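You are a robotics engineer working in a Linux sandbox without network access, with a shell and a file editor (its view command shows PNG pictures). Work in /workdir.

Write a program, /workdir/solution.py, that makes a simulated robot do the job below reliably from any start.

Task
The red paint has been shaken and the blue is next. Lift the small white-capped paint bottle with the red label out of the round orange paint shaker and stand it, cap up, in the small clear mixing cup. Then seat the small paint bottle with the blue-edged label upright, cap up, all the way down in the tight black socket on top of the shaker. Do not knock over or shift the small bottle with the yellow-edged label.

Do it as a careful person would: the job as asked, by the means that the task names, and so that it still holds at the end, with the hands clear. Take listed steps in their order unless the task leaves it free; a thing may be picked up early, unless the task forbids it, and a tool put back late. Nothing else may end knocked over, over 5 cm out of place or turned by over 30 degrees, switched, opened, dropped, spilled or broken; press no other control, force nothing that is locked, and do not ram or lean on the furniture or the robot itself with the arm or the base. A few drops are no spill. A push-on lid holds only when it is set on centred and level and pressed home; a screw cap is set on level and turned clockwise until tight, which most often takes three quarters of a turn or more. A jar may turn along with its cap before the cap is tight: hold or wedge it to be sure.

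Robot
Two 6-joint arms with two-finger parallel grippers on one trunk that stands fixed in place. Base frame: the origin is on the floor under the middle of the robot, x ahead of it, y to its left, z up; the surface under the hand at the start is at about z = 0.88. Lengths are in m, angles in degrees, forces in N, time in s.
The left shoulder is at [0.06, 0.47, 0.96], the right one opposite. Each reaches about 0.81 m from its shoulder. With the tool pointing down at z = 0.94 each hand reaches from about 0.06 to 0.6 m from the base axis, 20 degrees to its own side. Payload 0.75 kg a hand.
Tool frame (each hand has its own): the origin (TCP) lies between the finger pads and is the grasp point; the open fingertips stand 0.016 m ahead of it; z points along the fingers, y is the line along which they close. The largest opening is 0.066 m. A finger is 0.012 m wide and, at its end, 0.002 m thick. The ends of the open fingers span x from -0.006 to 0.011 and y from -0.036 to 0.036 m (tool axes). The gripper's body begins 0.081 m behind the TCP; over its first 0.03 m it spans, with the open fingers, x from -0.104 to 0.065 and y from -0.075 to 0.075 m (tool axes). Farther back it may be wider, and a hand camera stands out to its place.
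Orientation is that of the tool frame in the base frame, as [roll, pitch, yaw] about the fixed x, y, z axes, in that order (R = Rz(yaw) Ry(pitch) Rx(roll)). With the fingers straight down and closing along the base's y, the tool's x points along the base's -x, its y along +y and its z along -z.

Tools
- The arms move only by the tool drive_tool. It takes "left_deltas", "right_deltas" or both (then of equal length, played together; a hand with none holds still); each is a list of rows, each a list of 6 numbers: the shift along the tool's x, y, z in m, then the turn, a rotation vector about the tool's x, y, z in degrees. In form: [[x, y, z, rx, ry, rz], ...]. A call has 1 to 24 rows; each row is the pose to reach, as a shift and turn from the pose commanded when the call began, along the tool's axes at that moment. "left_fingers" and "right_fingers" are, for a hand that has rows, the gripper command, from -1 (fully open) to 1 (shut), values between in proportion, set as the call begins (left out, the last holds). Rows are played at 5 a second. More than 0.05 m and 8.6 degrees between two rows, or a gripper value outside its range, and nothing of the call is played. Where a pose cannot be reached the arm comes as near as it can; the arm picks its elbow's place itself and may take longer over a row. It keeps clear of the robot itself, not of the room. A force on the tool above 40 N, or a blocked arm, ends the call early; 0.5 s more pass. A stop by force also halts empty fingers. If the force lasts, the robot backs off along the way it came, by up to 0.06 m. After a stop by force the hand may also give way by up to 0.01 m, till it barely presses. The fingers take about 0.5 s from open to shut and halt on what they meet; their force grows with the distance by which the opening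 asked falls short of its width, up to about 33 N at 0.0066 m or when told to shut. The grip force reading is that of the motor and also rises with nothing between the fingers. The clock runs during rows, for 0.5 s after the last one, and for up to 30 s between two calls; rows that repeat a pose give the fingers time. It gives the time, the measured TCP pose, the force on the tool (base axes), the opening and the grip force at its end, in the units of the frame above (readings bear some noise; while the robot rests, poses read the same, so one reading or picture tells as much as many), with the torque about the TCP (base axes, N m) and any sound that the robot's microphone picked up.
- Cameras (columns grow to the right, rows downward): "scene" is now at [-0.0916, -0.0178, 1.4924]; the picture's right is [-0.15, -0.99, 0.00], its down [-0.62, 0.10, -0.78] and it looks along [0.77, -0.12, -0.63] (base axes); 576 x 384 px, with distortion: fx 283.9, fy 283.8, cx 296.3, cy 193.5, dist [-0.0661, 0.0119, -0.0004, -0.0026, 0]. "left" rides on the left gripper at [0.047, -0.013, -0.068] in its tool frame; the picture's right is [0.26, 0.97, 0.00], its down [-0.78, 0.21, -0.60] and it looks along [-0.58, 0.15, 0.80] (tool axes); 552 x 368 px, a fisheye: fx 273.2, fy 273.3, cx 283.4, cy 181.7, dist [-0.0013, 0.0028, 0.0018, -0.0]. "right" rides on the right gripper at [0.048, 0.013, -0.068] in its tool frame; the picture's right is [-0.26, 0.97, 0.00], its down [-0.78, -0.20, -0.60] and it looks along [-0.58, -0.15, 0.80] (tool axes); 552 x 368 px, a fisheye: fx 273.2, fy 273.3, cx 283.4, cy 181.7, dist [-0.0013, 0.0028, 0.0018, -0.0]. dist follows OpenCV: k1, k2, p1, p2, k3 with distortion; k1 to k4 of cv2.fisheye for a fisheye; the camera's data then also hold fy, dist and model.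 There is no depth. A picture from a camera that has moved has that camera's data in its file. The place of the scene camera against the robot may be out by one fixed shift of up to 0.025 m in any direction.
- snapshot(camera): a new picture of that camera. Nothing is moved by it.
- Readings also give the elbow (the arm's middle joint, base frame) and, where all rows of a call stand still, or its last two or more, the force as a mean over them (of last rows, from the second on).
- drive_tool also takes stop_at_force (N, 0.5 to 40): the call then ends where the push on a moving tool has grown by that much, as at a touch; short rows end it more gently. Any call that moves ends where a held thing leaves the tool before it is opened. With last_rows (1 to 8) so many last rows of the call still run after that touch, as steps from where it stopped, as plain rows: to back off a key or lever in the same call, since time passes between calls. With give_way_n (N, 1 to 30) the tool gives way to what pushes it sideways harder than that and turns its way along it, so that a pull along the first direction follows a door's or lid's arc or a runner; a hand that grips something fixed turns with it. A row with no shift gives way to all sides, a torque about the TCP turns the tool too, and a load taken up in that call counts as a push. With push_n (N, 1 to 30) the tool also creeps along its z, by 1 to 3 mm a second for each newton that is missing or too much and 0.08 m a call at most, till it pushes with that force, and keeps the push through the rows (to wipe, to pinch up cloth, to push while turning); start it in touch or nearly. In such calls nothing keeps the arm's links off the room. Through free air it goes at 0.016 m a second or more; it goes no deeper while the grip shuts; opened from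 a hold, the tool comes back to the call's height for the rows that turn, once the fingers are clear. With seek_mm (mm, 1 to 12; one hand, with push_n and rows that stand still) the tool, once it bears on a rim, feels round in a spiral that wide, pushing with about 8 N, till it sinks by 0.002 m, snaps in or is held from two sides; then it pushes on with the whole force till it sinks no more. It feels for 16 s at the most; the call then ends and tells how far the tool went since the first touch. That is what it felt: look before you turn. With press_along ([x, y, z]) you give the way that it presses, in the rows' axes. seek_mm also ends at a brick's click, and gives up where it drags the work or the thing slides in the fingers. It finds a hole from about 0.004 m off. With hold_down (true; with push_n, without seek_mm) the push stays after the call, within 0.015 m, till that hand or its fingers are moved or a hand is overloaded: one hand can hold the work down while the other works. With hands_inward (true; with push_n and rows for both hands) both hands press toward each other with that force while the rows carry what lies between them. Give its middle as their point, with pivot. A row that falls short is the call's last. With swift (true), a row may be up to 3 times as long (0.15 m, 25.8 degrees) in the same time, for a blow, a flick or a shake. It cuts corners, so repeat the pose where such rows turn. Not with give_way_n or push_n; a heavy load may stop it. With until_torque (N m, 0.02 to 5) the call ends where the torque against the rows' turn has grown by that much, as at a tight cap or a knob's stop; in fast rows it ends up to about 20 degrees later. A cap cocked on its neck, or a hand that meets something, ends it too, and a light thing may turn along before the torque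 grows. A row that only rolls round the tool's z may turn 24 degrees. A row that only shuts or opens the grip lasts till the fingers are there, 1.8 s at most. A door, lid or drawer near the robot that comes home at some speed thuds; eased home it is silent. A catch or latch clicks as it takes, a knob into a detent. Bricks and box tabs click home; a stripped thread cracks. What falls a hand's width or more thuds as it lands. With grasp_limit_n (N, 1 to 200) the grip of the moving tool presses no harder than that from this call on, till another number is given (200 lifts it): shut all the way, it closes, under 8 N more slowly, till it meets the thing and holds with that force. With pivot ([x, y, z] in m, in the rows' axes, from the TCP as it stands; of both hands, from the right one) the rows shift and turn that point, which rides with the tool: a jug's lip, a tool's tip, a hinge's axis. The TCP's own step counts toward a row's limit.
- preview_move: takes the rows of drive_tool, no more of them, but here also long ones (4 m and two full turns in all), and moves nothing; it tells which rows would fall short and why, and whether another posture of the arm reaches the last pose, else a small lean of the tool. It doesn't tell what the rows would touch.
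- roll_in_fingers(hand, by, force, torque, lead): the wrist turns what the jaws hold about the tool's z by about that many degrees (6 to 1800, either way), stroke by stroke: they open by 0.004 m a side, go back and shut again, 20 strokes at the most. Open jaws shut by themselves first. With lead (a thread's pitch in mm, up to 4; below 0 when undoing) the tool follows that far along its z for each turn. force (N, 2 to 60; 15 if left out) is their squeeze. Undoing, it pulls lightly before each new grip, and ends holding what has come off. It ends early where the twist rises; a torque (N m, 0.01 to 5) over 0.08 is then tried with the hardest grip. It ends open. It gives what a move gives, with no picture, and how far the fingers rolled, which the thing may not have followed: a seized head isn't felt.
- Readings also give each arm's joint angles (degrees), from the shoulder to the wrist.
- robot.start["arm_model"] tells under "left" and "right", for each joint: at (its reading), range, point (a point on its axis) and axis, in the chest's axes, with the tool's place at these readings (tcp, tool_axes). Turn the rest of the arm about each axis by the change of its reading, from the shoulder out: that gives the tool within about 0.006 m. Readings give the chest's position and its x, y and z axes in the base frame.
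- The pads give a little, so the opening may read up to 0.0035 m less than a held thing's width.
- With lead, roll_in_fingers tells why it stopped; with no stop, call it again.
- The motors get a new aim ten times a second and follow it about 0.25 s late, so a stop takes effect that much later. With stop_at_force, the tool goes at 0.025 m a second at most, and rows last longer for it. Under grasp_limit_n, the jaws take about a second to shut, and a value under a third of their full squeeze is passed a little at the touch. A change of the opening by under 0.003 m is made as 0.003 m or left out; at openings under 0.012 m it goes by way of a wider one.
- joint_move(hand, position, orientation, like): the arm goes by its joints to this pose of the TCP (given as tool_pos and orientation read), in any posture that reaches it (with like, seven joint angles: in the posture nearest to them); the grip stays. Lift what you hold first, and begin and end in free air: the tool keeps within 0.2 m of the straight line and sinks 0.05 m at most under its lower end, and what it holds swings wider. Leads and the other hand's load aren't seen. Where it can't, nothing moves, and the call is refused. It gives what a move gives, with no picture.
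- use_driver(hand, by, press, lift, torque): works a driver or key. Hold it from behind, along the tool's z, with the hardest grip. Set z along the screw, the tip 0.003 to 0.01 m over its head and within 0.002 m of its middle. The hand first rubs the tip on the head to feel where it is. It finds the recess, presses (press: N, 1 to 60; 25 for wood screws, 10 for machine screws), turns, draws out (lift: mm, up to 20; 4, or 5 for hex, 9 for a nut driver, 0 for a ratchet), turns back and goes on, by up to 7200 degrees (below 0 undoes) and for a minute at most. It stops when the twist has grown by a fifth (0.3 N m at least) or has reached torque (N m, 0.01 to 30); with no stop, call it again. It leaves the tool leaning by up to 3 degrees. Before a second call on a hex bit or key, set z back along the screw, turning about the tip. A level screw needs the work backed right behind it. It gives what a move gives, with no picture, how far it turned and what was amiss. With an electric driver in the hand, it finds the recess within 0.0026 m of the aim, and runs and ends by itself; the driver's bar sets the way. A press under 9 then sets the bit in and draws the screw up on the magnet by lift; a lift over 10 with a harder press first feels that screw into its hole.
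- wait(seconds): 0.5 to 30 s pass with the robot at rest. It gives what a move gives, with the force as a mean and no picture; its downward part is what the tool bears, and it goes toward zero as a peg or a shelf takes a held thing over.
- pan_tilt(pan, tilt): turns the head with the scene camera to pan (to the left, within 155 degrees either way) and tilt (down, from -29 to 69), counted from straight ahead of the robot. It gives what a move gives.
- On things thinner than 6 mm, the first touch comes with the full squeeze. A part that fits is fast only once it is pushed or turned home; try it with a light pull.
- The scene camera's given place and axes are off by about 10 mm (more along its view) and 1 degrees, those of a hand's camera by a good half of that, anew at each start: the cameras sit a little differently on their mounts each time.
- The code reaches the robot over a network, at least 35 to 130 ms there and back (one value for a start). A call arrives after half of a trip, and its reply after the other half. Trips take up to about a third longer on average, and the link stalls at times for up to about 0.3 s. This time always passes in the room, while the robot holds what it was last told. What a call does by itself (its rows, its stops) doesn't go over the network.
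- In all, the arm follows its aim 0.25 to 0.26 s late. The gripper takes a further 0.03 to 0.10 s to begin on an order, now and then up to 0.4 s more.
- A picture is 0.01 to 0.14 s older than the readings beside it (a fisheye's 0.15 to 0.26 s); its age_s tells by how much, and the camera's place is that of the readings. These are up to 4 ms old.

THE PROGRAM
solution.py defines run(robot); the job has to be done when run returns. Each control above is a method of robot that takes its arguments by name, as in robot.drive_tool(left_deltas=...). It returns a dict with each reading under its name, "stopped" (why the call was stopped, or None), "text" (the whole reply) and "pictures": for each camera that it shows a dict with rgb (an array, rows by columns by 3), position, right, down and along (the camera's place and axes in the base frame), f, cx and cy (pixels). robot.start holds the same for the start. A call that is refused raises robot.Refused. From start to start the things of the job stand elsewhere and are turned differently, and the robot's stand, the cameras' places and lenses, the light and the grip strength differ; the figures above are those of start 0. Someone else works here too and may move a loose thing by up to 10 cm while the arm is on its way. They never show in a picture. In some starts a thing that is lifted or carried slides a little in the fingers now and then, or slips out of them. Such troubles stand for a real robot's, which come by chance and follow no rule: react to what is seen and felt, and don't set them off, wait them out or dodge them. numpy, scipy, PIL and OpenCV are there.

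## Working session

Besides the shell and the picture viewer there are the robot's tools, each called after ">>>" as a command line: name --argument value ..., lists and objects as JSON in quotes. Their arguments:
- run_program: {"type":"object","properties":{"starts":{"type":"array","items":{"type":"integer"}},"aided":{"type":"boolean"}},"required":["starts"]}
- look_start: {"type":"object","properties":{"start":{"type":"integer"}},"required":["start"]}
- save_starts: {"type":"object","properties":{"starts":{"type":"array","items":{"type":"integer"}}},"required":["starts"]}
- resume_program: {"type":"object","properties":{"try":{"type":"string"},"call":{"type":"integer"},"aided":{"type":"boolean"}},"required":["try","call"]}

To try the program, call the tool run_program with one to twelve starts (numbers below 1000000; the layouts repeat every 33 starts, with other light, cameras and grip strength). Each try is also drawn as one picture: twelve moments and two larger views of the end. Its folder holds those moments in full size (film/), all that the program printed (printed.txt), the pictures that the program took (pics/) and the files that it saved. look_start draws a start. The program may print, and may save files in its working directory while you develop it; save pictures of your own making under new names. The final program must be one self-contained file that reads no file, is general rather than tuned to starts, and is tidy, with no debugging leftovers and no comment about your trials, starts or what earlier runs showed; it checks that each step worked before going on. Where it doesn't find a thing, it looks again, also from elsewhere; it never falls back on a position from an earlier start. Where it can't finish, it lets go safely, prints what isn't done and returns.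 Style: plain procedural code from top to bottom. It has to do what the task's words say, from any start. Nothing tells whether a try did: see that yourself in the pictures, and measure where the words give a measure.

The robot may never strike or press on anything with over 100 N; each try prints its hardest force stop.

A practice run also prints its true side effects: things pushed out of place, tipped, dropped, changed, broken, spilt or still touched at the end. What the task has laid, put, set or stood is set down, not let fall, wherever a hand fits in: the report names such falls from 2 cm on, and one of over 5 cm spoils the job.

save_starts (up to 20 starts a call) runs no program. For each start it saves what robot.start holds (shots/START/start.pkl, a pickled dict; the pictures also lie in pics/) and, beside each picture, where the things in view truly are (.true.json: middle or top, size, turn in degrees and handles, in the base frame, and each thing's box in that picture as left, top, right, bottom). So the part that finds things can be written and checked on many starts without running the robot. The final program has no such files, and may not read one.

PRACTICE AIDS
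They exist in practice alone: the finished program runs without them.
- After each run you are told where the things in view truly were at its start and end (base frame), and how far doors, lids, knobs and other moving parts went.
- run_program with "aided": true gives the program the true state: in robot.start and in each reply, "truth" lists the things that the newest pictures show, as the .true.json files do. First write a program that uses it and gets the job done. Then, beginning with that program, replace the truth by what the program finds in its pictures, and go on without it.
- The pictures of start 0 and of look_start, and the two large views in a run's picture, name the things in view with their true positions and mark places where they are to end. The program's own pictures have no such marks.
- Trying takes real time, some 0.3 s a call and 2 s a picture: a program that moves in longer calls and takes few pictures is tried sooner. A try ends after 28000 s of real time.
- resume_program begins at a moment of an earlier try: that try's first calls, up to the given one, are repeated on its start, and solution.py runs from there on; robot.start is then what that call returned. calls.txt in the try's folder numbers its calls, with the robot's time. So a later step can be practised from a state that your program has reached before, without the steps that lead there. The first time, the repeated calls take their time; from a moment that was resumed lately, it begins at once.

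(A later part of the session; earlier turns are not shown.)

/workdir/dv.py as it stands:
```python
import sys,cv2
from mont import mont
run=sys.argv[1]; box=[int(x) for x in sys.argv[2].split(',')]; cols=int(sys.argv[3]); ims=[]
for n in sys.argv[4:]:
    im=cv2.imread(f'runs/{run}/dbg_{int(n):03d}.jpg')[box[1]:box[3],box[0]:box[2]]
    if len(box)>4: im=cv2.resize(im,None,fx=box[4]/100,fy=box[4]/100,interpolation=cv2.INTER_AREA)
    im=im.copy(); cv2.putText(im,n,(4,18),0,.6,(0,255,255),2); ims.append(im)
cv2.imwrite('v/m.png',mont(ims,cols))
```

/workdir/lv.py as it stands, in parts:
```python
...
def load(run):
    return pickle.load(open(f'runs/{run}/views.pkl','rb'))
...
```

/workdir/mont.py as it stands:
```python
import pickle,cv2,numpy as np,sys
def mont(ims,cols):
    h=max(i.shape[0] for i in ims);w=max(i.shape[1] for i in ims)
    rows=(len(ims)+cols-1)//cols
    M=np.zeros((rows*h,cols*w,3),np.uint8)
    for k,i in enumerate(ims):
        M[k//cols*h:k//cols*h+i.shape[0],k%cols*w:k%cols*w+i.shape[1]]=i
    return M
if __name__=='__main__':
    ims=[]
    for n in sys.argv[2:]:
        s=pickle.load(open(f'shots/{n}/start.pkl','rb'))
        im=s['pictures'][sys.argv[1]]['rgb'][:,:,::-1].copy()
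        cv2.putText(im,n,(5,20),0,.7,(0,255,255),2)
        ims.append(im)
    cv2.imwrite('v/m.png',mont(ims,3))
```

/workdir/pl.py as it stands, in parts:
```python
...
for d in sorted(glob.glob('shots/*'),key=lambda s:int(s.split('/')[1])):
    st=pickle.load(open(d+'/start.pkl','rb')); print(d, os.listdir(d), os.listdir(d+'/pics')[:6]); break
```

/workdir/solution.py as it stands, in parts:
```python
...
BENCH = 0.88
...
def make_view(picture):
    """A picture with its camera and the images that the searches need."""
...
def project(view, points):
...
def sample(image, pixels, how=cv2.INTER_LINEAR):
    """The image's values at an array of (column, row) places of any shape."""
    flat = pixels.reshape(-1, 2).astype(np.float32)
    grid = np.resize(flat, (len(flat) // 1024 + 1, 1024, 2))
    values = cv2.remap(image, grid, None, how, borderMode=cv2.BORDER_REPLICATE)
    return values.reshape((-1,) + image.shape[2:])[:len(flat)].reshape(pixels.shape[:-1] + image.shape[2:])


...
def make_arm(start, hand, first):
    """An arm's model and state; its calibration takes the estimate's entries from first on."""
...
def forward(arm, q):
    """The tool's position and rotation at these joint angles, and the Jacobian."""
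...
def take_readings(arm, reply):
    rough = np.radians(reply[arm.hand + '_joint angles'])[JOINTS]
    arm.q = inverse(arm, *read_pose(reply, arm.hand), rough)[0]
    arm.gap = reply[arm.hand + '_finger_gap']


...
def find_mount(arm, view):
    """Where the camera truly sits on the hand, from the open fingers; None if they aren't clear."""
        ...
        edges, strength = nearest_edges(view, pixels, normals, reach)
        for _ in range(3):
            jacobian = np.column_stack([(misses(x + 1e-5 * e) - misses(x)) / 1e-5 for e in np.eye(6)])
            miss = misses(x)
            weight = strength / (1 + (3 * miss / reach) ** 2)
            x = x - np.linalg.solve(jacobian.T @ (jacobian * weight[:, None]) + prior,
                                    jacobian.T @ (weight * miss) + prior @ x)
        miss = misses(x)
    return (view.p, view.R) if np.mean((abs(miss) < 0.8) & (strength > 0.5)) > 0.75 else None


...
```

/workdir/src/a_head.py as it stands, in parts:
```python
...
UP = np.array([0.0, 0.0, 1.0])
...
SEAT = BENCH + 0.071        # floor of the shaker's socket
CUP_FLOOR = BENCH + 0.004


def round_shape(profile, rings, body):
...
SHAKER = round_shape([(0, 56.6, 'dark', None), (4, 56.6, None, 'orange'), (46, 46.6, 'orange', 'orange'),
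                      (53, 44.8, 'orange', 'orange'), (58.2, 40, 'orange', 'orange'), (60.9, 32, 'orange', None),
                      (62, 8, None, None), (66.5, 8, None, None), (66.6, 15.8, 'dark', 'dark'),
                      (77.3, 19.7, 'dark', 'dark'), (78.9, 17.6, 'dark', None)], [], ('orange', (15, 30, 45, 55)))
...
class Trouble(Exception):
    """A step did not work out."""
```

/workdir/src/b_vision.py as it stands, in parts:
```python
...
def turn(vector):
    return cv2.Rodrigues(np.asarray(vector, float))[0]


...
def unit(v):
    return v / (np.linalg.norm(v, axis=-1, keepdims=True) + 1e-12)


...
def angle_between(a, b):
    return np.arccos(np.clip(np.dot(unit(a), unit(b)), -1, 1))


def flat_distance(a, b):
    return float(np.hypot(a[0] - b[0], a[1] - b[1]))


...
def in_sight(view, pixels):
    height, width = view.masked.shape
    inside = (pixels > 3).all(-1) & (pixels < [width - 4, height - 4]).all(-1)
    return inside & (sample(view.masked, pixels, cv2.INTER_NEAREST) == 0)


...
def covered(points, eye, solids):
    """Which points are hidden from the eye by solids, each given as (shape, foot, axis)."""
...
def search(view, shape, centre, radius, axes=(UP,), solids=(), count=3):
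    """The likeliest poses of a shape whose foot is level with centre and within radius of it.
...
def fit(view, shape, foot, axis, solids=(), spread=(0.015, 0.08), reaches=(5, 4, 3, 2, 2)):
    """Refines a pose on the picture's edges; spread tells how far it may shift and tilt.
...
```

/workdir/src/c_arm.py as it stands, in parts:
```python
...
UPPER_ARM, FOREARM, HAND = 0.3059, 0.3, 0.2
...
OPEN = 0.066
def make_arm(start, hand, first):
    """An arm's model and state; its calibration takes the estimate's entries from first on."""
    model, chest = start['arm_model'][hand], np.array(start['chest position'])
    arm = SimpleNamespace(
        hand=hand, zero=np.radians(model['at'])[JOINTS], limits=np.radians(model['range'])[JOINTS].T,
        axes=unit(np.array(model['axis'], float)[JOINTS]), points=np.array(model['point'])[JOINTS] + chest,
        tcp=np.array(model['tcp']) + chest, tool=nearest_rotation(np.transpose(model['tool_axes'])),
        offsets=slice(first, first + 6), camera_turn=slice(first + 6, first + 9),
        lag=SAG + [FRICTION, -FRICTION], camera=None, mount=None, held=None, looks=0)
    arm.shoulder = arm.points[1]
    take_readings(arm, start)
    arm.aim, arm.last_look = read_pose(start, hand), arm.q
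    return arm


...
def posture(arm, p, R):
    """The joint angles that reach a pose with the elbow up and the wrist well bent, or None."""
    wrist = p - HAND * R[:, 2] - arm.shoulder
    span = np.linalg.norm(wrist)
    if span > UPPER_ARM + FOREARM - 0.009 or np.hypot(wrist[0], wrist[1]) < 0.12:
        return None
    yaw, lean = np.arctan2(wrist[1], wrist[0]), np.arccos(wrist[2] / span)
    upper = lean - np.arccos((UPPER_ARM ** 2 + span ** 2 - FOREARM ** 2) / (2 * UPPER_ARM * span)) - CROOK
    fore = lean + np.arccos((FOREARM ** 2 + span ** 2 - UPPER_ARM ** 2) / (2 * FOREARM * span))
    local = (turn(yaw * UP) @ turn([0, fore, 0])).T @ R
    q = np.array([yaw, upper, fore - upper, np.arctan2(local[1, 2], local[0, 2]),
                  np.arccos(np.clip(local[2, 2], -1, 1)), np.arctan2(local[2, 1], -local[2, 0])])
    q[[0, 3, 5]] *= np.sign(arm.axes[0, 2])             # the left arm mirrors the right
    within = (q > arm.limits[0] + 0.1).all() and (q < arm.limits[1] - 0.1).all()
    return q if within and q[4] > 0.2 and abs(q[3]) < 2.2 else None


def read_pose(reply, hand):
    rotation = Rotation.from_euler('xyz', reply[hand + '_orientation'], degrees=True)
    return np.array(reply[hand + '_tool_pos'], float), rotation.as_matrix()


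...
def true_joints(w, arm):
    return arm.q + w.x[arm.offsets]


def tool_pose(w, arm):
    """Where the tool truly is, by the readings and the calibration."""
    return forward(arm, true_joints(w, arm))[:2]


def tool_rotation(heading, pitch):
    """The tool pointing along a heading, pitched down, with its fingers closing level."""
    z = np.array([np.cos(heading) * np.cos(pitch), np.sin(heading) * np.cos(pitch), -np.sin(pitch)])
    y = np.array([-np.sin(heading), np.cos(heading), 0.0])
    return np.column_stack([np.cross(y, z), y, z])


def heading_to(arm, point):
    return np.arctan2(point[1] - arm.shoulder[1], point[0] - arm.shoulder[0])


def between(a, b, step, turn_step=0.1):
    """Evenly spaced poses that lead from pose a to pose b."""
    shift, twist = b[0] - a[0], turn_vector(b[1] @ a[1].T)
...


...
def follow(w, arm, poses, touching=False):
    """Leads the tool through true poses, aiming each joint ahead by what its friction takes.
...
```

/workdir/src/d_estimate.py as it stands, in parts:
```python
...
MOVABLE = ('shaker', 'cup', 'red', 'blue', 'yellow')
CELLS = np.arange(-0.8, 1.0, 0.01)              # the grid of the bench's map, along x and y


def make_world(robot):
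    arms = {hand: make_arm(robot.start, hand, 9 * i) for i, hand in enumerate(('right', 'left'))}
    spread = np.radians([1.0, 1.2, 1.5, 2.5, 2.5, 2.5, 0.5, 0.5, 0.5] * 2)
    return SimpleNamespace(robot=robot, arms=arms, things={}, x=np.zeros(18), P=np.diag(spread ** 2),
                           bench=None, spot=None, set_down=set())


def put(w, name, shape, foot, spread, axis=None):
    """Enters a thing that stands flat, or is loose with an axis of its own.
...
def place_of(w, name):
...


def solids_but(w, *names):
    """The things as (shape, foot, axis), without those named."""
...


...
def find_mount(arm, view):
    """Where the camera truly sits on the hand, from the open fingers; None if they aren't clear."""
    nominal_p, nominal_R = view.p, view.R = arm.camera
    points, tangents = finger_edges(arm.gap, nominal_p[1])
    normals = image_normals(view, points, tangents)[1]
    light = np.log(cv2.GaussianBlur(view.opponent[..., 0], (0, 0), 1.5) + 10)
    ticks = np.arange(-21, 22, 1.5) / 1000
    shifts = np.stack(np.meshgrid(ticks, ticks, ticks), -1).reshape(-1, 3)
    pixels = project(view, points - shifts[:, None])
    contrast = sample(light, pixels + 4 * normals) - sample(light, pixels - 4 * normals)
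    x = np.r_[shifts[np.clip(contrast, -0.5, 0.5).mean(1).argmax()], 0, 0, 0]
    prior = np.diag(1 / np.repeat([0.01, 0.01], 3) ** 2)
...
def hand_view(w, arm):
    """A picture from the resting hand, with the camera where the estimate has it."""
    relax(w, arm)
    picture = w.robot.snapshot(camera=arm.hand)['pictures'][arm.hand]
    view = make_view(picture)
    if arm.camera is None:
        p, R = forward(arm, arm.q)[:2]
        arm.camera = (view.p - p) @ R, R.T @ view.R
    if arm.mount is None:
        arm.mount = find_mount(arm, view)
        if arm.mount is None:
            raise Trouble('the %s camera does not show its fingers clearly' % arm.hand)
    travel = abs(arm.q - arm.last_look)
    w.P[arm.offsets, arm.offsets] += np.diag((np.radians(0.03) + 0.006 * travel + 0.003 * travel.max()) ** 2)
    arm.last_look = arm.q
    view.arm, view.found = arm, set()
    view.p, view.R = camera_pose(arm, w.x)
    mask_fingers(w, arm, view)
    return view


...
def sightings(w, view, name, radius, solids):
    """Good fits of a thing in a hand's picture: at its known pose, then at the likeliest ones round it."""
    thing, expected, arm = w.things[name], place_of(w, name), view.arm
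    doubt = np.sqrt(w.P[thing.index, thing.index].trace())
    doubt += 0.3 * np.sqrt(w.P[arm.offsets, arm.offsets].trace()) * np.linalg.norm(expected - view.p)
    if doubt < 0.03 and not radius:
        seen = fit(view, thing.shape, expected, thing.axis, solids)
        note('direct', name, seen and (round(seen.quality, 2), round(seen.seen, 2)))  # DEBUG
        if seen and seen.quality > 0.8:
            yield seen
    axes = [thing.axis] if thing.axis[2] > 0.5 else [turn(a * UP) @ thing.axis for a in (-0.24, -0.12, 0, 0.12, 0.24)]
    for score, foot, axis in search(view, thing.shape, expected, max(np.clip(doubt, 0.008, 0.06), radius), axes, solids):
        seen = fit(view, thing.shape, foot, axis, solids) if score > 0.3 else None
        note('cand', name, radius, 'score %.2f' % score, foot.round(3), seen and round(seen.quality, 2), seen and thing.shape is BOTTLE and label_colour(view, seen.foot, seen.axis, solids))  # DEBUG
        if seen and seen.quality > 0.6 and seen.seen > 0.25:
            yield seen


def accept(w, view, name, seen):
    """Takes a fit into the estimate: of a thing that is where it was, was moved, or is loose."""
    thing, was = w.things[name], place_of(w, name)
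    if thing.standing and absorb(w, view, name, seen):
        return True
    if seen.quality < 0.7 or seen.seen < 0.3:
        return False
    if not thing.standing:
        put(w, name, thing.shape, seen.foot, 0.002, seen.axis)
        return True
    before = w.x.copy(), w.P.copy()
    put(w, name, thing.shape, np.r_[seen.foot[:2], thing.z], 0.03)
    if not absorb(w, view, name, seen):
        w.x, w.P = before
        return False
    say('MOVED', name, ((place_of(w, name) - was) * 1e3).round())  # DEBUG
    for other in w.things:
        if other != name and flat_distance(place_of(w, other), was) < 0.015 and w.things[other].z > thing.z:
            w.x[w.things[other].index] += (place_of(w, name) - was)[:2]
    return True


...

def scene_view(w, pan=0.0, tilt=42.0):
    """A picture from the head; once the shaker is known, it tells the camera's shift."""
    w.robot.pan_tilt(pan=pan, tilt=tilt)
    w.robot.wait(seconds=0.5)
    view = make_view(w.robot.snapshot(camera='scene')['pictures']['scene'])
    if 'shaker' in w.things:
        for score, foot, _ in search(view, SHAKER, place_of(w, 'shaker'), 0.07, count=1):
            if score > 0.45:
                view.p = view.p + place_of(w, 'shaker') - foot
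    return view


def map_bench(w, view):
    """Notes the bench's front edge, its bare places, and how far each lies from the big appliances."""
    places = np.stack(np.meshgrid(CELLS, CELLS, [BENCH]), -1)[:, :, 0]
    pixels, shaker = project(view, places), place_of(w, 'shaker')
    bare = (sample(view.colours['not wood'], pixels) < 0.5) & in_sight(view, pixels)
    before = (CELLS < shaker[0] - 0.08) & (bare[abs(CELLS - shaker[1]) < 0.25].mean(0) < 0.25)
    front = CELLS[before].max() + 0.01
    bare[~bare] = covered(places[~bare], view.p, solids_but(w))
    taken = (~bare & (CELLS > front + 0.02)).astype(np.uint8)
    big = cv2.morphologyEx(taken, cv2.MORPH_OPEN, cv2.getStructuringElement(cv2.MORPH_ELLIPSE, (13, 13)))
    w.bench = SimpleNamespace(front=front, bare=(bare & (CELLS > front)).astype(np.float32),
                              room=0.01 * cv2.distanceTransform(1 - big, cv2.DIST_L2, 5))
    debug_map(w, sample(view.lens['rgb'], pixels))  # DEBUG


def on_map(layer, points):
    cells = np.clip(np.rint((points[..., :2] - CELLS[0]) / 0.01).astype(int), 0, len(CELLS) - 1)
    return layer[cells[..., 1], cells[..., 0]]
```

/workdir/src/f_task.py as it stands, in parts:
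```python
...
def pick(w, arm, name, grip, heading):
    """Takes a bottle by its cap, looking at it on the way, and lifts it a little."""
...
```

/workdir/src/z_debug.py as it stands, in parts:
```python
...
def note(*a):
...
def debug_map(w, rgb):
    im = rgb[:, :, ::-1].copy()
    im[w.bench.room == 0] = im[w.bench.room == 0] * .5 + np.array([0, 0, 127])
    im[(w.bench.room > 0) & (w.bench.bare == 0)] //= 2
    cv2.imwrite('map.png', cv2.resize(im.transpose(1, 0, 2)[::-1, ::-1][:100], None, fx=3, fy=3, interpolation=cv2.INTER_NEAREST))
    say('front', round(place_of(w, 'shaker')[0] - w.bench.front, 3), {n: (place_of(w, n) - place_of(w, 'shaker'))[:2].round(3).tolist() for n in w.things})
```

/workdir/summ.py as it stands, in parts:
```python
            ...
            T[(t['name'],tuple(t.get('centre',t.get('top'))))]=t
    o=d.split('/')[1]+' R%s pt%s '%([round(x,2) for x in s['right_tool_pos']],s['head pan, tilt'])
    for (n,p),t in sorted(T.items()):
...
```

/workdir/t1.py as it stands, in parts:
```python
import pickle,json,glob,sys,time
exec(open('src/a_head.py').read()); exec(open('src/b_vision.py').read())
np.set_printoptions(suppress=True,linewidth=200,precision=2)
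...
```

View /workdir/v/m.png

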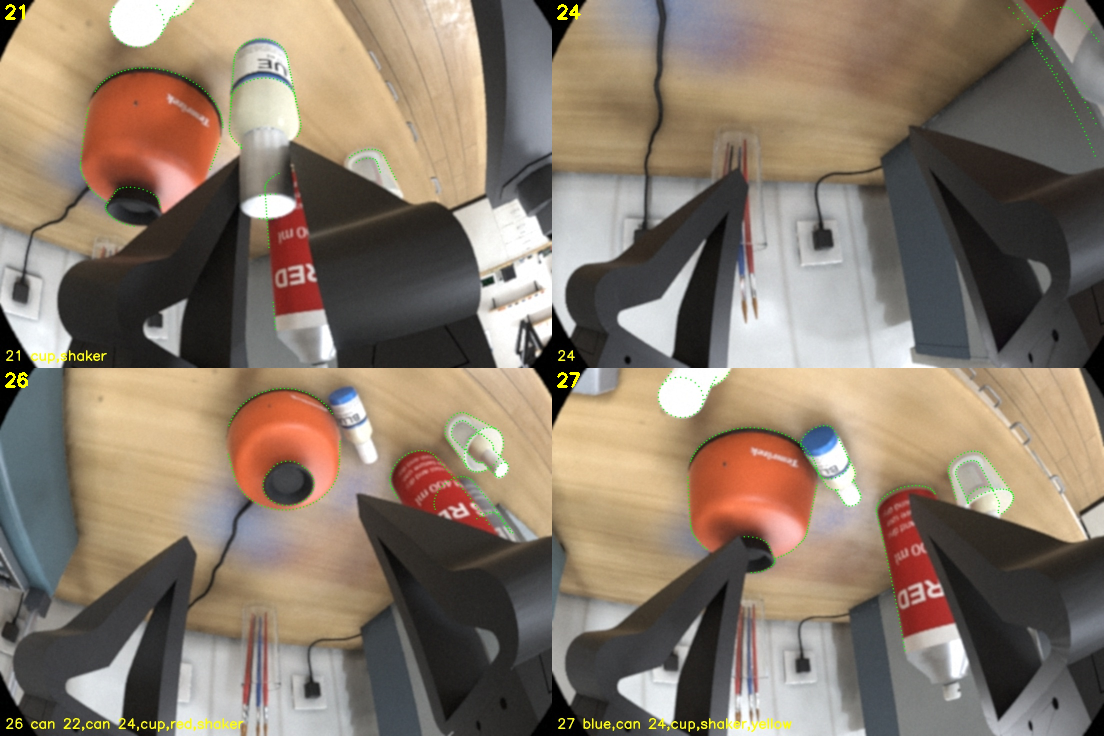

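```bash
cd /workdir && export OMP_NUM_THREADS=1 OPENBLAS_NUM_THREADS=1 && python3 - <<'P'
import pickle,numpy as np,cv2
exec(open('solution.py').read())
st,calls=pickle.load(open('runs/010_start13/calls.pkl','rb'))
pics=[(i,r['pictures']['scene']) for i,(n,kw,r) in enumerate(calls,1) if n=='snapshot' and kw['camera']=='scene']
print([(i,np.round(p['along'],4).tolist(),np.round(p['position'],4).tolist()) for i,p in pics]); print([kw for n,kw,r in calls if n=='pan_tilt'])
a,b=[make_view(p) for i,p in pics[:2]]
places=np.stack(np.meshgrid(np.arange(.2,.85,.002),np.arange(-.55,.45,.002),[BENCH+.013]),-1)[:,:,0]
A,B=[sample(v.rgb,project(v,places)).transpose(1,0,2)[::-1,::-1] for v in(a,b)]
oa,ob=[sample(v.opponent,project(v,places)).transpose(1,0,2)[::-1,::-1] for v in(a,b)]
D=np.linalg.norm(oa-ob,axis=2); print(np.percentile(D,[50,90,99,99.9]))
cv2.imwrite('v/m.png',np.vstack([np.hstack([A,B])[:,:,::-1]*255,np.hstack([np.dstack([D*8]*3),cv2.resize(b.rgb[:,:,::-1]*255,(A.shape[1],A.shape[0]))])]).clip(0,255).astype(np.uint8))
print(np.degrees(make_arm(st,'right',0).limits))
P
```

```text
[(8, [0.7429, -0.0005, -0.6695], [-0.0936, -0.0, 1.4865]), (104, [0.7075, -0.0005, -0.7068], [-0.0973, -0.0, 1.4808])]
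[{'pan': 0, 'tilt': 42}, {'pan': 0, 'tilt': 45}]
[ 2.39875925  5.05337734 27.61422136 55.57506909]
[[-175. -104.    2. -175. -105. -175.]
 [ 175.   70.  178.  175.  126.  175.]]
```

View /workdir/v/m.png

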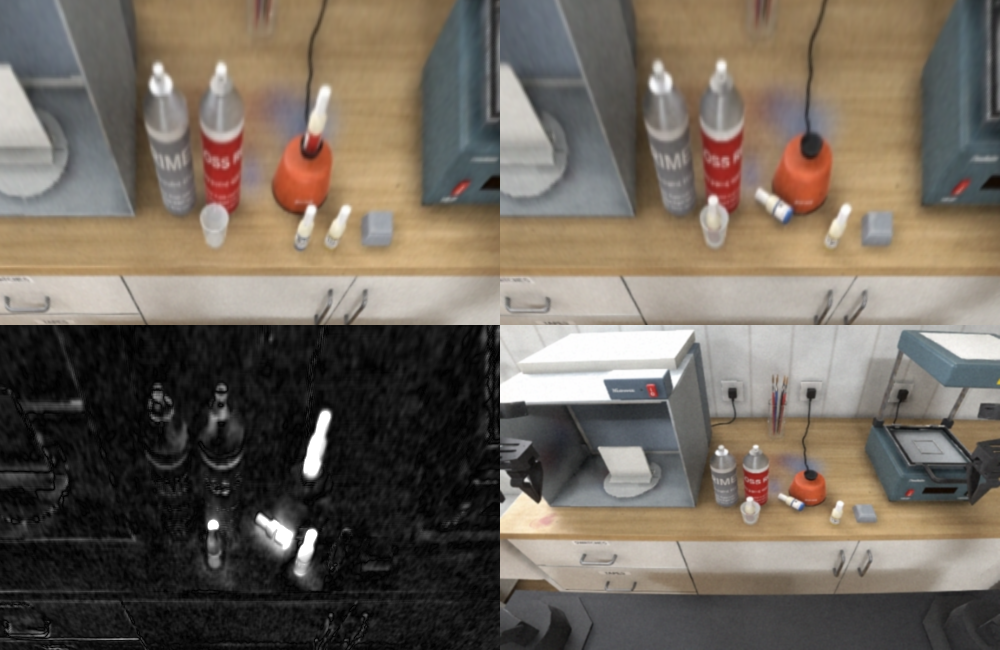

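```bash
cd /workdir && export OMP_NUM_THREADS=1 OPENBLAS_NUM_THREADS=1 && sed -n '/VIEW 8 /,/VIEW 12 /p' runs/010_start2/notes.txt | grep -E 'VIEW|cup|held' | cut -c1-170; python3 dv.py 010_start2 200,0,900,470,75 2 9 12; python3 - <<'P'
import pickle,numpy as np,cv2,glob
exec(open('solution.py').read())
st,calls=pickle.load(open('runs/010_start2/calls.pkl','rb'))
pics=[r['pictures']['right'] for n,kw,r in calls if n=='snapshot' and kw['camera']=='right']
m=cv2.imread('v/m.png')
x=np.hstack([p['rgb'][:,:,::-1] for p in pics[:2]]); x=cv2.resize(x,(m.shape[1],int(x.shape[0]*m.shape[1]/x.shape[1])))
cv2.imwrite('v/m.png',np.vstack([m,x]))
# finger share in first views of all runs
src=open('solution.py').read().replace("return (view.p, view.R) if np.mean((abs(miss) < 0.8) & (strength > 0.5)) > 0.75 else None","return np.mean((abs(miss) < 0.8) & (strength > 0.5)),x")
exec(src)
for run in sorted(glob.glob('runs/010*')):
    st,calls=pickle.load(open(run+'/calls.pkl','rb')); arm=make_arm(st,'right',0); out=[]
    for n,kw,r in calls:
        if 'right_tool_pos' in r: take_readings(arm,r)
        if n=='snapshot' and kw['camera']=='right' and len(out)<3:
            v=make_view(r['pictures']['right']); p,R=forward(arm,arm.q)[:2]; arm.camera=(v.p-p)@R,R.T@v.R
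            q,x=find_mount(arm,v); out.append('%.2f %s'%(q,(x*[1e3,1e3,1e3,57,57,57]).round(1)))
    print(run[5:],*out,sep=' | ')
P
```

```text
VIEW 8 ['can 38'] off [-1.1  0.4 -0.2  1.1 -2.7 -2.6]
## held [54.8  0.2 37.5] d [-0.6  0.4  0.4] [35.   1.3] q [0.79 0.72 0.72 0.71 0.72] world [ 0.5432 -0.104   0.9889] [-1.7  1.2] TRUE [0.531, -0.099, 1.026] tilt 2
direct cup (np.float64(0.99), np.float64(0.86))
absorb cup chi 1.8 q 0.99 seen 0.86 d 0.17 [ 0.8  1.4  1.5  0.6 -0.4]
VIEW 9 ['can 38', 'can 40', 'cup'] off [-1.1  0.5 -0.1  1.2 -2.7 -2.5]
## held [54.8  0.2 37.2] d [ 0.1 -0.  -0.3] [35.   1.3] q [0.96] world [0.423  0.0749 0.9122] [0.1 0.1] TRUE [0.411, 0.079, 0.95] tilt 1
direct cup None
VIEW 10 ['can 38', 'can 40'] off [-1.   0.6  0.1  1.2 -2.8 -2.6]
## held [54.8  0.2 37. ] d [-0.1  0.  -0.2] [35.2  1.4] q [0.79 0.7  0.61 0.7  0.45] world [0.4268 0.1496 0.9541] [-0.6  0.3] TRUE [0.415, 0.154, 0.994] tilt 0
## stage cup 0.074 miss [-0.7 -0.   2.3] False
direct cup (np.float64(0.51), np.float64(0.3))
VIEW 11 ['can 38', 'can 40'] off [-1.   0.7  0.1  1.1 -2.9 -2.7]
## held [54.7  0.4 37. ] d [-0.1  0.2  0. ] [35.4  1.2] q [0.87] world [0.4266 0.1475 0.9274] [-0.1  0.3] TRUE [0.416, 0.151, 0.968] tilt 1
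## stage cup 0.05 miss [ 0.  -0.  -1.6] False
direct cup (np.float64(0.37), np.float64(0.63))
cand cup 0.0 score 0.42 [0.426 0.148 0.88 ] 0.36 False
cand cup 0.13 score 0.41 [0.427 0.149 0.88 ] 0.36 False
cand cup 0.13 score 0.39 [0.492 0.274 0.88 ] 0.37 False
cand cup 0.13 score 0.37 [0.461 0.214 0.88 ] 0.37 False
VIEW 12 ['can 38', 'can 40', 'can 42'] off [-1.1  0.8  0.2  1.1 -3.  -2.6]
010_start10 | 0.97 [ 2.1  3.4 -1.3  0.2  0.   0.2] | 0.97 [ 2.5  3.1 -1.6  0.1  0.   0.2] | 0.99 [ 1.7  3.7 -1.1  0.2  0.1  0.2]
010_start11 | 0.99 [ 0.1 -0.9 -2.3 -0.1 -0.4 -0.3] | 1.00 [-0.2 -0.5 -1.6 -0.1 -0.3 -0.2] | 0.99 [-0.  -1.1 -1.6 -0.1 -0.5 -0.2]
010_start13 | 0.99 [ 6.1  5.6 -2.7 -0.  -0.2  0.2] | 0.93 [ 5.7  5.5 -2.9  0.  -0.1  0.3] | 0.94 [ 5.7  5.7 -2.7  0.1 -0.1  0.2]
010_start16 | 0.99 [ 5.1 -0.4 -7.4 -0.1 -0.1 -0.2] | 0.96 [ 5.4 -0.6 -7.5 -0.1 -0.1 -0.1] | 0.96 [ 4.6 -1.  -7.3 -0.1 -0.2 -0.2]
010_start2 | 0.74 [  8.7   1.7 -11.8  -0.4  -0.    0.2] | 0.84 [  8.7   1.7 -11.5  -0.3  -0.1   0.1] | 0.96 [ 7.4  0.2 -7.6  0.1  0.  -0.3]
010_start30 | 0.94 [-2.2  0.4  1.  -0.2 -0.3  0.1] | 0.97 [-2.1  0.6  1.  -0.1 -0.4  0.1] | 1.00 [-2.8  0.7  1.2 -0.1 -0.3  0.1]
010_start4 | 1.00 [-1.5  1.3 -1.2  0.  -0.3 -0.6] | 0.99 [-1.6  1.9 -0.7  0.  -0.2 -0.5] | 1.00 [-1.3  1.5 -0.9  0.1 -0.3 -0.6]
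010_start9 | 0.97 [-0.7  3.5  3.9 -0.1 -0.5  0.2] | 0.99 [-0.5  4.1  4.1 -0.1 -0.5  0.2] | 1.00 [-1.1  3.1  4.1 -0.  -0.5  0.2]
```

View /workdir/v/m.png

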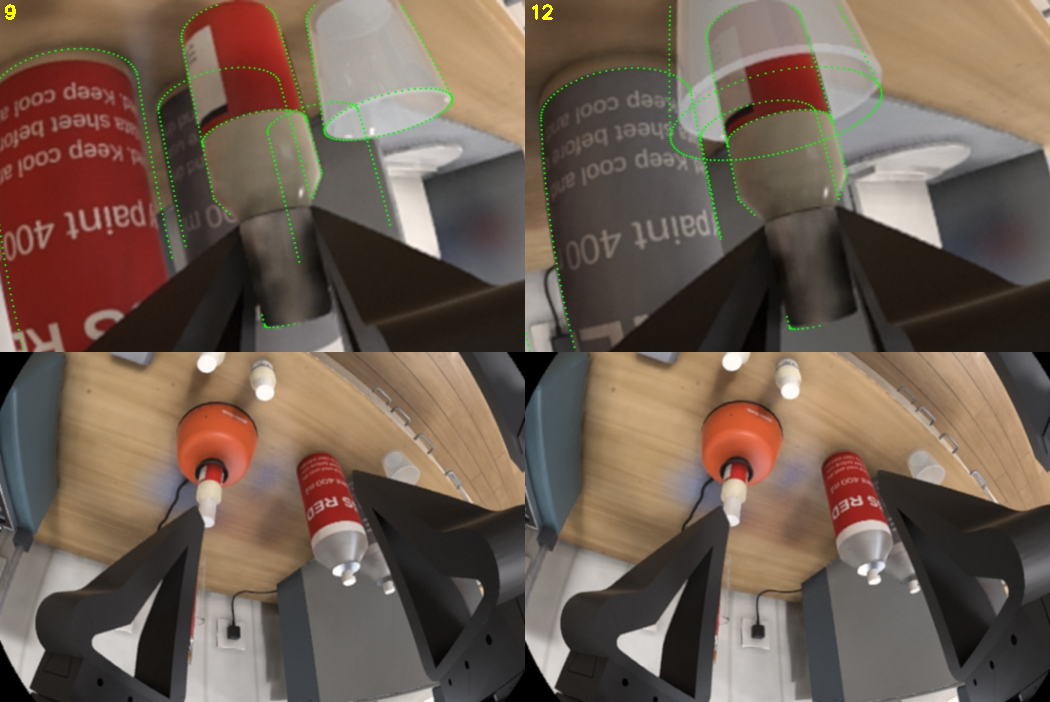

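```bash
cd /workdir && export OMP_NUM_THREADS=1 OPENBLAS_NUM_THREADS=1 && python3 - <<'P'
import pickle,numpy as np,cv2,glob
np.set_printoptions(suppress=True,linewidth=200)
src=open('solution.py').read().replace("return (view.p, view.R) if np.mean((abs(miss) < 0.8) & (strength > 0.5)) > 0.75 else None","return np.mean((abs(miss) < 0.8) & (strength > 0.5)),x")
exec(src)
Q=[]
for d in sorted(glob.glob('shots/*'),key=lambda s:int(s.split('/')[1])):
    st=pickle.load(open(d+'/start.pkl','rb')); out=[]
    for h in('right','left'):
        arm=make_arm(st,h,0); v=make_view(st['pictures'][h]); p,R=forward(arm,arm.q)[:2]; arm.camera=(v.p-p)@R,R.T@v.R
        q,x=find_mount(arm,v); out.append('%.2f %s'%(q,(x[:3]*1e3).round(1))); Q.append(q)
    if d[6:] in('2','4','9','10','11','13','16','30'): print(d,*out,sep=' | ')
print(np.sort(Q[::2]).round(2)); print(np.sort(Q[1::2]).round(2))
P
```

```text
shots/2 | 0.94 [ 8.4  0.4 -8. ] | 1.00 [-7.8 -0.6  3.7]
shots/4 | 0.97 [-1.4  1.9 -1.4] | 1.00 [-6.1  4.2  4.1]
shots/9 | 0.94 [-0.   4.1  3.6] | 1.00 [-1.6 -3.8 -0.9]
shots/10 | 0.93 [ 2.6  3.2 -1.3] | 1.00 [  1.   -2.2 -10.2]
shots/11 | 0.90 [ 0.  -0.1 -2.2] | 0.99 [3.1 0.5 4.7]
shots/13 | 0.82 [ 5.6  5.  -2.4] | 1.00 [  8.8  -4.5 -10.2]
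shots/16 | 0.90 [ 5.8 -1.1 -7.7] | 0.96 [ 6.4  0.4 -5. ]
shots/30 | 0.91 [-1.5 -0.1  1.1] | 1.00 [-2.7 -0.7  7.5]
[0.82 0.87 0.88 0.88 0.9  0.9  0.9  0.9  0.91 0.91 0.91 0.91 0.93 0.93 0.93 0.94 0.94 0.94 0.94 0.94 0.94 0.96 0.97 0.97 0.97 0.97 0.97 0.99 0.99 0.99 1.  ]
[0.9  0.93 0.96 0.96 0.96 0.97 0.97 0.97 0.99 0.99 0.99 1.   1.   1.   1.   1.   1.   1.   1.   1.   1.   1.   1.   1.   1.   1.   1.   1.   1.   1.   1.  ]
```

```bash
cd /workdir && cp -r src old/src_010 && cat > ed.py <<'P'
def sub(f,a,b,n=1):
    s=open('src/'+f).read(); assert s.count(a)>=1,(f,a); assert n==0 or s.count(a)==n,(f,a,s.count(a)); open('src/'+f,'w').write(s.replace(a,b))
def cut(f,a,b,new):
    s=open('src/'+f).read(); i=s.index(a); j=s.index(b,i) if b else len(s); open('src/'+f,'w').write(s[:i]+new+s[j:])
P
python3 - <<'P'
from ed import *
sub('a_head.py','''CUP_FLOOR = BENCH + 0.004
''','''CUP_FLOOR = BENCH + 0.004
BED = BENCH + 0.0127        # axis of a lying bottle
''')
sub('c_arm.py','camera=None, mount=None, held=None, looks=0)','mount=None, mount_quality=-1.0, held=None, looks=0)')
sub('c_arm.py','''    if span > UPPER_ARM + FOREARM - 0.009 or''','''    if span > UPPER_ARM + FOREARM - 0.011 or''')
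sub('c_arm.py','''def read_pose(''','''def strain(arm, p, R):
    """Rises from 0 to 1 and beyond as the elbow gets so straight that friction reads as an overload."""
    return max(0.0, np.linalg.norm(p - HAND * R[:, 2] - arm.shoulder) - 0.56) / 0.015


def read_pose(''')
sub('d_estimate.py','''    spread = np.radians(''','''    for hand, arm in arms.items():
        find_mount(arm, make_view(robot.start['pictures'][hand]))
    spread = np.radians(''')
sub('d_estimate.py','bench=None, spot=None, set_down=set())','bench=None, set_down=set(), dropped={}, misses=[])')
sub('d_estimate.py','''    """Where the camera truly sits on the hand, from the open fingers; None if they aren't clear."""
    nominal_p, nominal_R = view.p, view.R = arm.camera
''','''    """Finds where the camera truly sits on the hand from the open fingers, and keeps the clearest fit."""
    p, R = forward(arm, arm.q)[:2]
    nominal_p, nominal_R = view.p, view.R = (view.p - p) @ R, R.T @ view.R
''')
sub('d_estimate.py','''    return (view.p, view.R) if np.mean((abs(miss) < 0.8) & (strength > 0.5)) > 0.75 else None
''','''    quality = np.mean((abs(miss) < 0.8) & (strength > 0.5))
    if quality > arm.mount_quality:
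        arm.mount, arm.mount_quality = (view.p, view.R), quality
''')
cut('d_estimate.py',"    picture = w.robot.snapshot(camera=arm.hand)","    travel = abs(",'''    view = make_view(w.robot.snapshot(camera=arm.hand)['pictures'][arm.hand])
    if not arm.looks:
        find_mount(arm, view)
''')
sub('d_estimate.py','''        seen = fit(view, thing.shape, expected, thing.axis, solids)
        note('direct', name, seen and (round(seen.quality, 2), round(seen.seen, 2)))  # DEBUG
        if seen and seen.quality > 0.8:
            yield seen
''','''        for reaches in ((5, 4, 3, 2, 2), (14, 10, 7, 5, 3, 2))[:1 + (np.linalg.norm(expected - view.p) < 0.13)]:
            seen = fit(view, thing.shape, expected, thing.axis, solids, reaches=reaches)
            note('direct', name, seen and (round(seen.quality, 2), round(seen.seen, 2)))  # DEBUG
            if seen and seen.quality > 0.8:
                yield seen
''')
sub('d_estimate.py','''    if not thing.standing:
        put(w, name, thing.shape, seen.foot, 0.002, seen.axis)
        return True
''','''    if not thing.standing:
        middle, axis = seen.foot + 0.04 * seen.axis, seen.axis
        if abs(axis[2]) < 0.12 and abs(middle[2] - BED) < 0.004:
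            middle, axis = view.p + (middle - view.p) * (BED - view.p[2]) / (middle[2] - view.p[2]), unit(axis * [1, 1, 0])
        put(w, name, thing.shape, middle - 0.04 * axis, 0.002, axis)
        return True
''')
cut('d_estimate.py','def scene_view(','def on_map(','''def scene_view(w, pan=0.0, tilt=42.0):
    """A picture from the head; once the shaker is known, it tells the camera's shift."""
    w.robot.pan_tilt(pan=pan, tilt=tilt)
    w.robot.wait(seconds=0.5)
    view = make_view(w.robot.snapshot(camera='scene')['pictures']['scene'])
    view.aim = pan, tilt
    if 'shaker' in w.things:
        for score, foot, _ in search(view, SHAKER, place_of(w, 'shaker'), 0.07, count=1):
            if score > 0.45:
                view.p = view.p + place_of(w, 'shaker') - foot
    return view


def grid(height):
    return np.stack(np.meshgrid(CELLS, CELLS, [height]), -1)[:, :, 0]


def map_bench(w, view):
    """Notes the bench's front edge, its bare places, and the room left by the big appliances."""
    places, shaker = grid(BENCH), place_of(w, 'shaker')
    pixels = project(view, places)
    bare = (sample(view.colours['not wood'], pixels) < 0.5) & in_sight(view, pixels)
    before = (CELLS < shaker[0] - 0.08) & (bare[abs(CELLS - shaker[1]) < 0.25].mean(0) < 0.25)
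    front = CELLS[before].max() + 0.01
    bare[~bare] = covered(places[~bare], view.p, solids_but(w))
    taken = (~bare & (CELLS > front + 0.02)).astype(np.uint8)
    big = cv2.morphologyEx(taken, cv2.MORPH_OPEN, cv2.getStructuringElement(cv2.MORPH_ELLIPSE, (13, 13)))
    big = cv2.dilate(big, np.ones((5, 5), np.uint8)) & taken
    room = 0.01 * cv2.distanceTransform(1 - big, cv2.DIST_L2, 5) - OVERHANG
    w.bench = SimpleNamespace(view=view, front=front, bare=(bare & (CELLS > front)).astype(np.float32), room=room)
    debug_map(w, sample(view.lens['rgb'], pixels))  # DEBUG


''')
sub('d_estimate.py','''along x and y
''','''along x and y
OVERHANG = 0.03                                 # how far handles and switches stand out of an appliance
''')
sub('z_debug.py',"im[w.bench.room == 0] = im[w.bench.room == 0] * .5","im[w.bench.room <= -.029] = im[w.bench.room <= -.029] * .5")
P
cat > src/e_plan.py <<'P'


# ---------------------------------------------------------------- planning

MARGIN = 0.026              # room kept round the hand and its bottle
LIFT = 0.038
CAP, BODY = 0.017, 0.0263   # widths of a bottle
# Balls (x, y, z, radius) round a finger, with y counted outward from its pad, and round the hand.
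FINGER_BALLS = np.array([(0, 1.5, 13, 3), (5, 1.5, 13, 3), (-2, 4, 3, 5), (6, 4, 3, 5), (-4, 6, -8, 7), (7, 6, -8, 7),
                         (-7, 9, -21, 10), (7, 9, -21, 10), (0, 14, -42, 21), (0, 16, -65, 26)]) / 1000
HAND_BALLS = np.array([(0, 50, -100, 32), (0, -50, -100, 32), (0, 0, -110, 40), (45, 0, -85, 26), (-48, 0, -115, 32),
                       (-80, 0, -105, 28), (-82, 0, -122, 32), (0, 0, -150, 50), (0, 0, -200, 50)]) / 1000
# Where a bottle is left: the floor, the rim's height over it, the heights at which the hand
# stops to look, how far the floor gives under a press, and the way the bottle points.
IN_CUP = SimpleNamespace(name='cup', floor=CUP_FLOOR, rim=0.046, stages=(0.05, 0.02), give=0.0, axis=UP)
IN_SOCKET = SimpleNamespace(name='shaker', floor=SEAT, rim=0.008, stages=(0.014,), give=0.003, axis=UP)


def on_bench(middle, axis=UP):
    """A place to stand or lay a bottle with its middle over a point."""
    return SimpleNamespace(name='bench', floor=BED if is_lying(axis) else BENCH, rim=0.0, stages=(0.01,),
                           give=0.0, axis=axis, point=middle - 0.039 * axis)


def site_foot(w, site):
    return np.r_[(site.point if site.name == 'bench' else place_of(w, site.name))[:2], site.floor]


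def clearance(w, arm, p, R, gap=None, ignore=()):
    """How near the hand comes to the bench and the things; with no gap given, as it is now, bottle and all.

    The bench's height is known better than the things' places, so it gets less of a margin.
    """
    finger = FINGER_BALLS + [0, (gap or arm.gap) / 2, 0, 0]
    balls = [finger, finger * [1, -1, 1, 1], HAND_BALLS]
    if arm.held and not gap:
        balls += [np.r_[arm.held.foot + z * arm.held.axis, 0.014][None] for z in (0.012, 0.026, 0.04)]
    balls = np.vstack(balls)
    centres, radii = balls[:, :3] @ R.T + p, balls[:, 3]
    above = (centres[:, 2] - radii).min() - BENCH
    least = min(4 * above, above + 0.012)
    for shape, foot, axis in solids_but(w, *ignore):
        levels = np.linspace(0, shape.profile[-1, 0], 25)
        height = (centres - foot) @ axis
        aside = np.linalg.norm(centres - foot - height[:, None] * axis, axis=1)
        apart = np.hypot(np.maximum(aside[:, None] - np.interp(levels, *shape.profile.T), 0), height[:, None] - levels)
        least = min(least, (apart.min(1) - radii).min())
    if w.bench:
        links = np.linspace(arm.shoulder, p - HAND * R[:, 2], 12)
        least = min(least, (on_map(w.bench.room, centres) - radii).min(), on_map(w.bench.room, links).min() - 0.055)
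    return least


def joint_path(arm, stops):
    """The tool's poses on the way through some postures, each joint turning evenly."""
    poses = []
    for a, b in zip(stops, stops[1:]):
        count = int(np.linalg.norm((b - a) * [0.5, 0.5, 0.4, 0.25, 0.25, 0.2]) / 0.027) + 1
        poses += [forward(arm, q)[:2] for q in np.linspace(a, b, count + 1)[1:]]
    return poses


def travel(w, arm, p, R):
    """Goes to a pose by the shortest way that keeps clear, if need be raised or drawn back."""
    start = tool_pose(w, arm)
    first, last = (clearance(w, arm, *pose) - 0.002 for pose in (start, (p, R)))
    ways = [(0.0, [])]
    for back in (0, 0.04, 0.08, 0.13, 0.2):
        for rise in (0, 0.02, 0.04, 0.07, 0.11, 0.17):
            shift = np.array([-back, 0, rise])
            a, b = (start[0] + shift, start[1]), (p + shift, R)
            for places in ([a], [b], [a, b]) if back or rise else ():
                corners = [start[0]] + [place for place, _ in places] + [p]
                length = np.linalg.norm(np.diff(corners, axis=0), axis=1).sum()
                ways.append((length + 0.05 * max(strain(arm, *pose) for pose in places) ** 2, places))
    best, least = None, 0.016
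    for _, places in sorted(ways, key=lambda way: way[0]):
        stops = [true_joints(w, arm)] + [posture(arm, *pose) for pose in places + [(p, R)]]
        if all(q is not None for q in stops):
            poses, lack = joint_path(arm, stops), 0.0
            for place, rotation in poses:
                wanted = min(MARGIN, first + 0.3 * np.linalg.norm(place - start[0]), last + 0.3 * np.linalg.norm(place - p))
                room = clearance(w, arm, place, rotation)
                lack = max(lack, wanted - room + (room < min(0.002, first, last)))
                if lack > least:
                    break
            if lack < least:
                best, least = poses, lack
            if lack == 0:
                break
    if best is None:
        raise Trouble('no free way for the %s arm' % arm.hand)
    note('travel', arm.hand, p.round(3), 'lack %.3f' % least, len(best))  # DEBUG
    go(w, arm, best[:-1] + [(p, R)])


def go(w, arm, poses, touching=False):
    """Follows poses and makes sure that nothing was hit and that a held bottle is still there."""
    poses = debug_poses(w, arm, poses, touching)  # DEBUG
    stopped = follow(w, arm, poses, touching)
    if arm.held is not None and arm.gap < 0.008:
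        raise Trouble('the bottle slipped out of the fingers')
    if stopped:
        raise Trouble('the arm was stopped: %s' % stopped)


def go_straight(w, arm, p, R, step=0.02, touching=False):
    go(w, arm, between(tool_pose(w, arm), (p, R), step), touching)


def make_grip(pitch, height, depth, gap):
    """A grip at a height on a bottle, so far ahead of the TCP, and the gap to come with.

    The pitch (degrees) is the tool's when the bottle is upright.
    """
    axis = UP @ tool_rotation(0, np.radians(pitch))
    return SimpleNamespace(foot=np.array([0.002, 0.0, depth]) - height * axis, axis=axis, gap=gap,
                           width=CAP if height > 0.055 else BODY, stands=10 < pitch < 90 and height > 0.055)


def grips(lying):
    """The ways to hold a bottle, as (cost, grip); some of those for a lying one only serve to shift it."""
    if not lying:
        return [(((pitch - 62) / 17) ** 2, make_grip(pitch, 0.0585 + 0.011 * np.sin(np.radians(pitch)), 0.0, 0.042))
                for pitch in np.arange(30, 71, 2.5)]
    ways = [(((pitch - 40) / 17) ** 2, make_grip(pitch, 0.065, 0.007, 0.03)) for pitch in range(15, 41, 5)]
    return ways + [(1 + (lean / 35) ** 2 + flip / 180, make_grip(lean + flip, height, 0.009, gap))
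                   for lean in range(-45, 46, 15) for flip in (0, 180)
                   for height, gap in ((0.016, 0.037), (0.034, 0.037), (0.068, 0.028)) if not (lean > 10 > flip and gap < 0.03)]


def hand_pose(grip, foot, heading, axis=UP):
    """The tool's pose that puts a bottle held with this grip on a foot, along an axis."""
    R = tool_rotation(heading, np.arctan2(-grip.axis[2], -grip.axis[0]))
    for a, b in ((R @ grip.axis, UP), (UP, axis)):
        R = turn(unit(np.cross(a, b)) * angle_between(a, b)) @ R
    return foot - R @ grip.foot, R


def best_heading(w, arm, grip, foot, axis, rise, ignore):
    """The cheapest heading to take or leave a bottle at a pose and lift it by rise: (cost, heading)."""
    best = np.inf, None
    if is_lying(axis):
        ahead, swings = np.arctan2(axis[1], axis[0]) + np.pi * (grip.axis[0] > 0), (6, 12, 18)
    else:
        ahead, swings = heading_to(arm, foot), (10, 20, 30, 45, 60)
    for swing in np.radians([0] + [sign * size for size in swings for sign in (-1, 1)]):
        p, R = hand_pose(grip, foot, ahead + swing, axis)
        places = [p, p + rise * UP, p - 0.035 * R[:, 2], p - 0.07 * R[:, 2]]
        cost = (swing / 0.7) ** 2 + max(strain(arm, place, R) for place in places) ** 2
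        if cost < best[0] and all(posture(arm, place, R) is not None for place in places):
            room = min(clearance(w, arm, place, R, grip.gap, ignore) for place in places)
            cost += 6 * max(0, 1 - room / MARGIN) ** 2
            if room > 0.001 and cost < best[0]:
                best = cost, ahead + swing
    return best


def hover_height(grip, site):
    """How high over a site's floor a bottle arrives: clear of the rim by as much as it could still slide."""
    return site.rim + np.clip(0.097 + grip.foot @ grip.axis, 0.013, 0.028)


def possible_picks(w, name, foot, axis, arms, standing_only=False):
    """The ways to take a bottle from a pose, as (cost, arm, grip, heading), the cheapest first."""
    picks = []
    for arm in arms:
        for cost, grip in grips(is_lying(axis)):
            if grip.stands or not standing_only:
                more, heading = best_heading(w, arm, grip, foot, axis, LIFT, (name,))
                missed = sum(hand == arm.hand and np.linalg.norm(other - grip.foot) < 0.012 for hand, other in w.misses)
                if heading is not None:
                    picks.append((cost + more + 2 * (arm.hand == 'left') + missed ** 2, arm, grip, heading))
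    return sorted(picks, key=lambda pick: pick[0])


def best_transfer(w, name, picks, site):
    """The best of some picks for a bottle that is to go to a site, with the whole cost.

    Some reach is kept in hand, as the bottle may come to sit lower and steeper than planned.
    """
    best = np.inf, None, None, None
    for cost, arm, grip, heading in picks:
        if cost < best[0] and (grip.stands or is_lying(site.axis)):
            swing = turn([0, -0.04 * (not is_lying(site.axis)), 0])
            steeper = SimpleNamespace(foot=swing @ grip.foot, axis=swing @ grip.axis, gap=grip.gap)
            cost += best_heading(w, arm, steeper, site_foot(w, site), site.axis, hover_height(grip, site) + 0.008,
                                 (name, site.name))[0]
            if cost < best[0]:
                best = cost, arm, grip, heading
    return best


def free_spots(w, near, name):
    """Bare places on the bench, clear of its edge and of all things but one, those nearest to a point first."""
    spots = grid(BENCH)[::3, ::3].reshape(-1, 3)
    spots = spots[(on_map(cv2.blur(w.bench.bare, (7, 7)), spots) > 0.85) & (on_map(w.bench.room, spots) > 0.08)]
    spots = spots[spots[:, 0] > w.bench.front + 0.05]
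    for shape, foot, axis in solids_but(w, name):
        for point in (foot, foot + 0.07 * axis):
            spots = spots[np.linalg.norm((spots - point)[:, :2], axis=1) > shape.profile[:, 1].max() + 0.045]
    return sorted(spots, key=lambda spot: flat_distance(spot, near))[:40]


def viewpoint(w, arm, point, distance, swing=0.0, pitch=70):
    """A free pose from which the hand's camera has a point in the open part of its picture, or None."""
    for more in (0, 0.03, 0.06, 0.10, 0.15):
        for steepness in range(pitch, 34, -7):
            R = tool_rotation(heading_to(arm, point) + swing, np.radians(steepness))
            p = point + R @ [0.3 * (distance + more) - 0.027, 0, -distance - more]
            if posture(arm, p, R) is not None and strain(arm, p, R) < 0.7 and clearance(w, arm, p, R, OPEN) > 0.035:
                return p, R
    return None


def park(w, arm):
    """Draws an empty hand back to its own side, pointing down."""
    side = np.sign(arm.shoulder[1])
    p, R = tool_pose(w, arm)[0], tool_rotation(0, np.pi / 2)
    if side * p[1] < 0.36:
        travel(w, arm, np.array([0.21, side * max(side * p[1], 0.12), 1.14]), R)
    if not 0.36 <= side * p[1] < 0.5 or p[2] < 1.1 or p[0] > 0.25:
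        travel(w, arm, np.array([0.21, side * 0.41, 1.14]), R)
P
python3 - <<'P'
import sys; sys.path.insert(0,'/workdir')
import os; os.chdir('/workdir')
from ed import *
sub('a_head.py','''def flat_distance(''','''def is_lying(axis):
    return axis[2] < 0.5


def flat_distance(''')
sub('d_estimate.py',"axes = [thing.axis] if thing.axis[2] > 0.5 else [turn(a * UP) @ thing.axis for a in (-0.24, -0.12, 0, 0.12, 0.24)]","axes = [turn(a * UP) @ thing.axis for a in (-0.24, -0.12, 0, 0.12, 0.24)] if is_lying(thing.axis) else [thing.axis]")
P
python3 -c "
import numpy as np
exec(open('/workdir/src/a_head.py').read()); exec(open('/workdir/src/c_arm.py').read())
a=UP@tool_rotation(0,np.radians(50)); b=turn([0,-0.04,0])@a; print(np.degrees(np.arctan2(-b[2],-b[0])))"
```

```text
Traceback (most recent call last):
  File "<stdin>", line 4, in <module>
  File "/workdir/ed.py", line 2, in sub
    s=open('src/'+f).read(); assert s.count(a)>=1,(f,a); assert n==0 or s.count(a)==n,(f,a,s.count(a)); open('src/'+f,'w').write(s.replace(a,b))
                                    ^^^^^^^^^^^^^
AssertionError: ('a_head.py', 'def flat_distance(')
Traceback (most recent call last):
  File "<string>", line 4, in <module>
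    a=UP@tool_rotation(0,np.radians(50)); b=turn([0,-0.04,0])@a; print(np.degrees(np.arctan2(-b[2],-b[0])))
                                            ^^^^
NameError: name 'turn' is not defined
```

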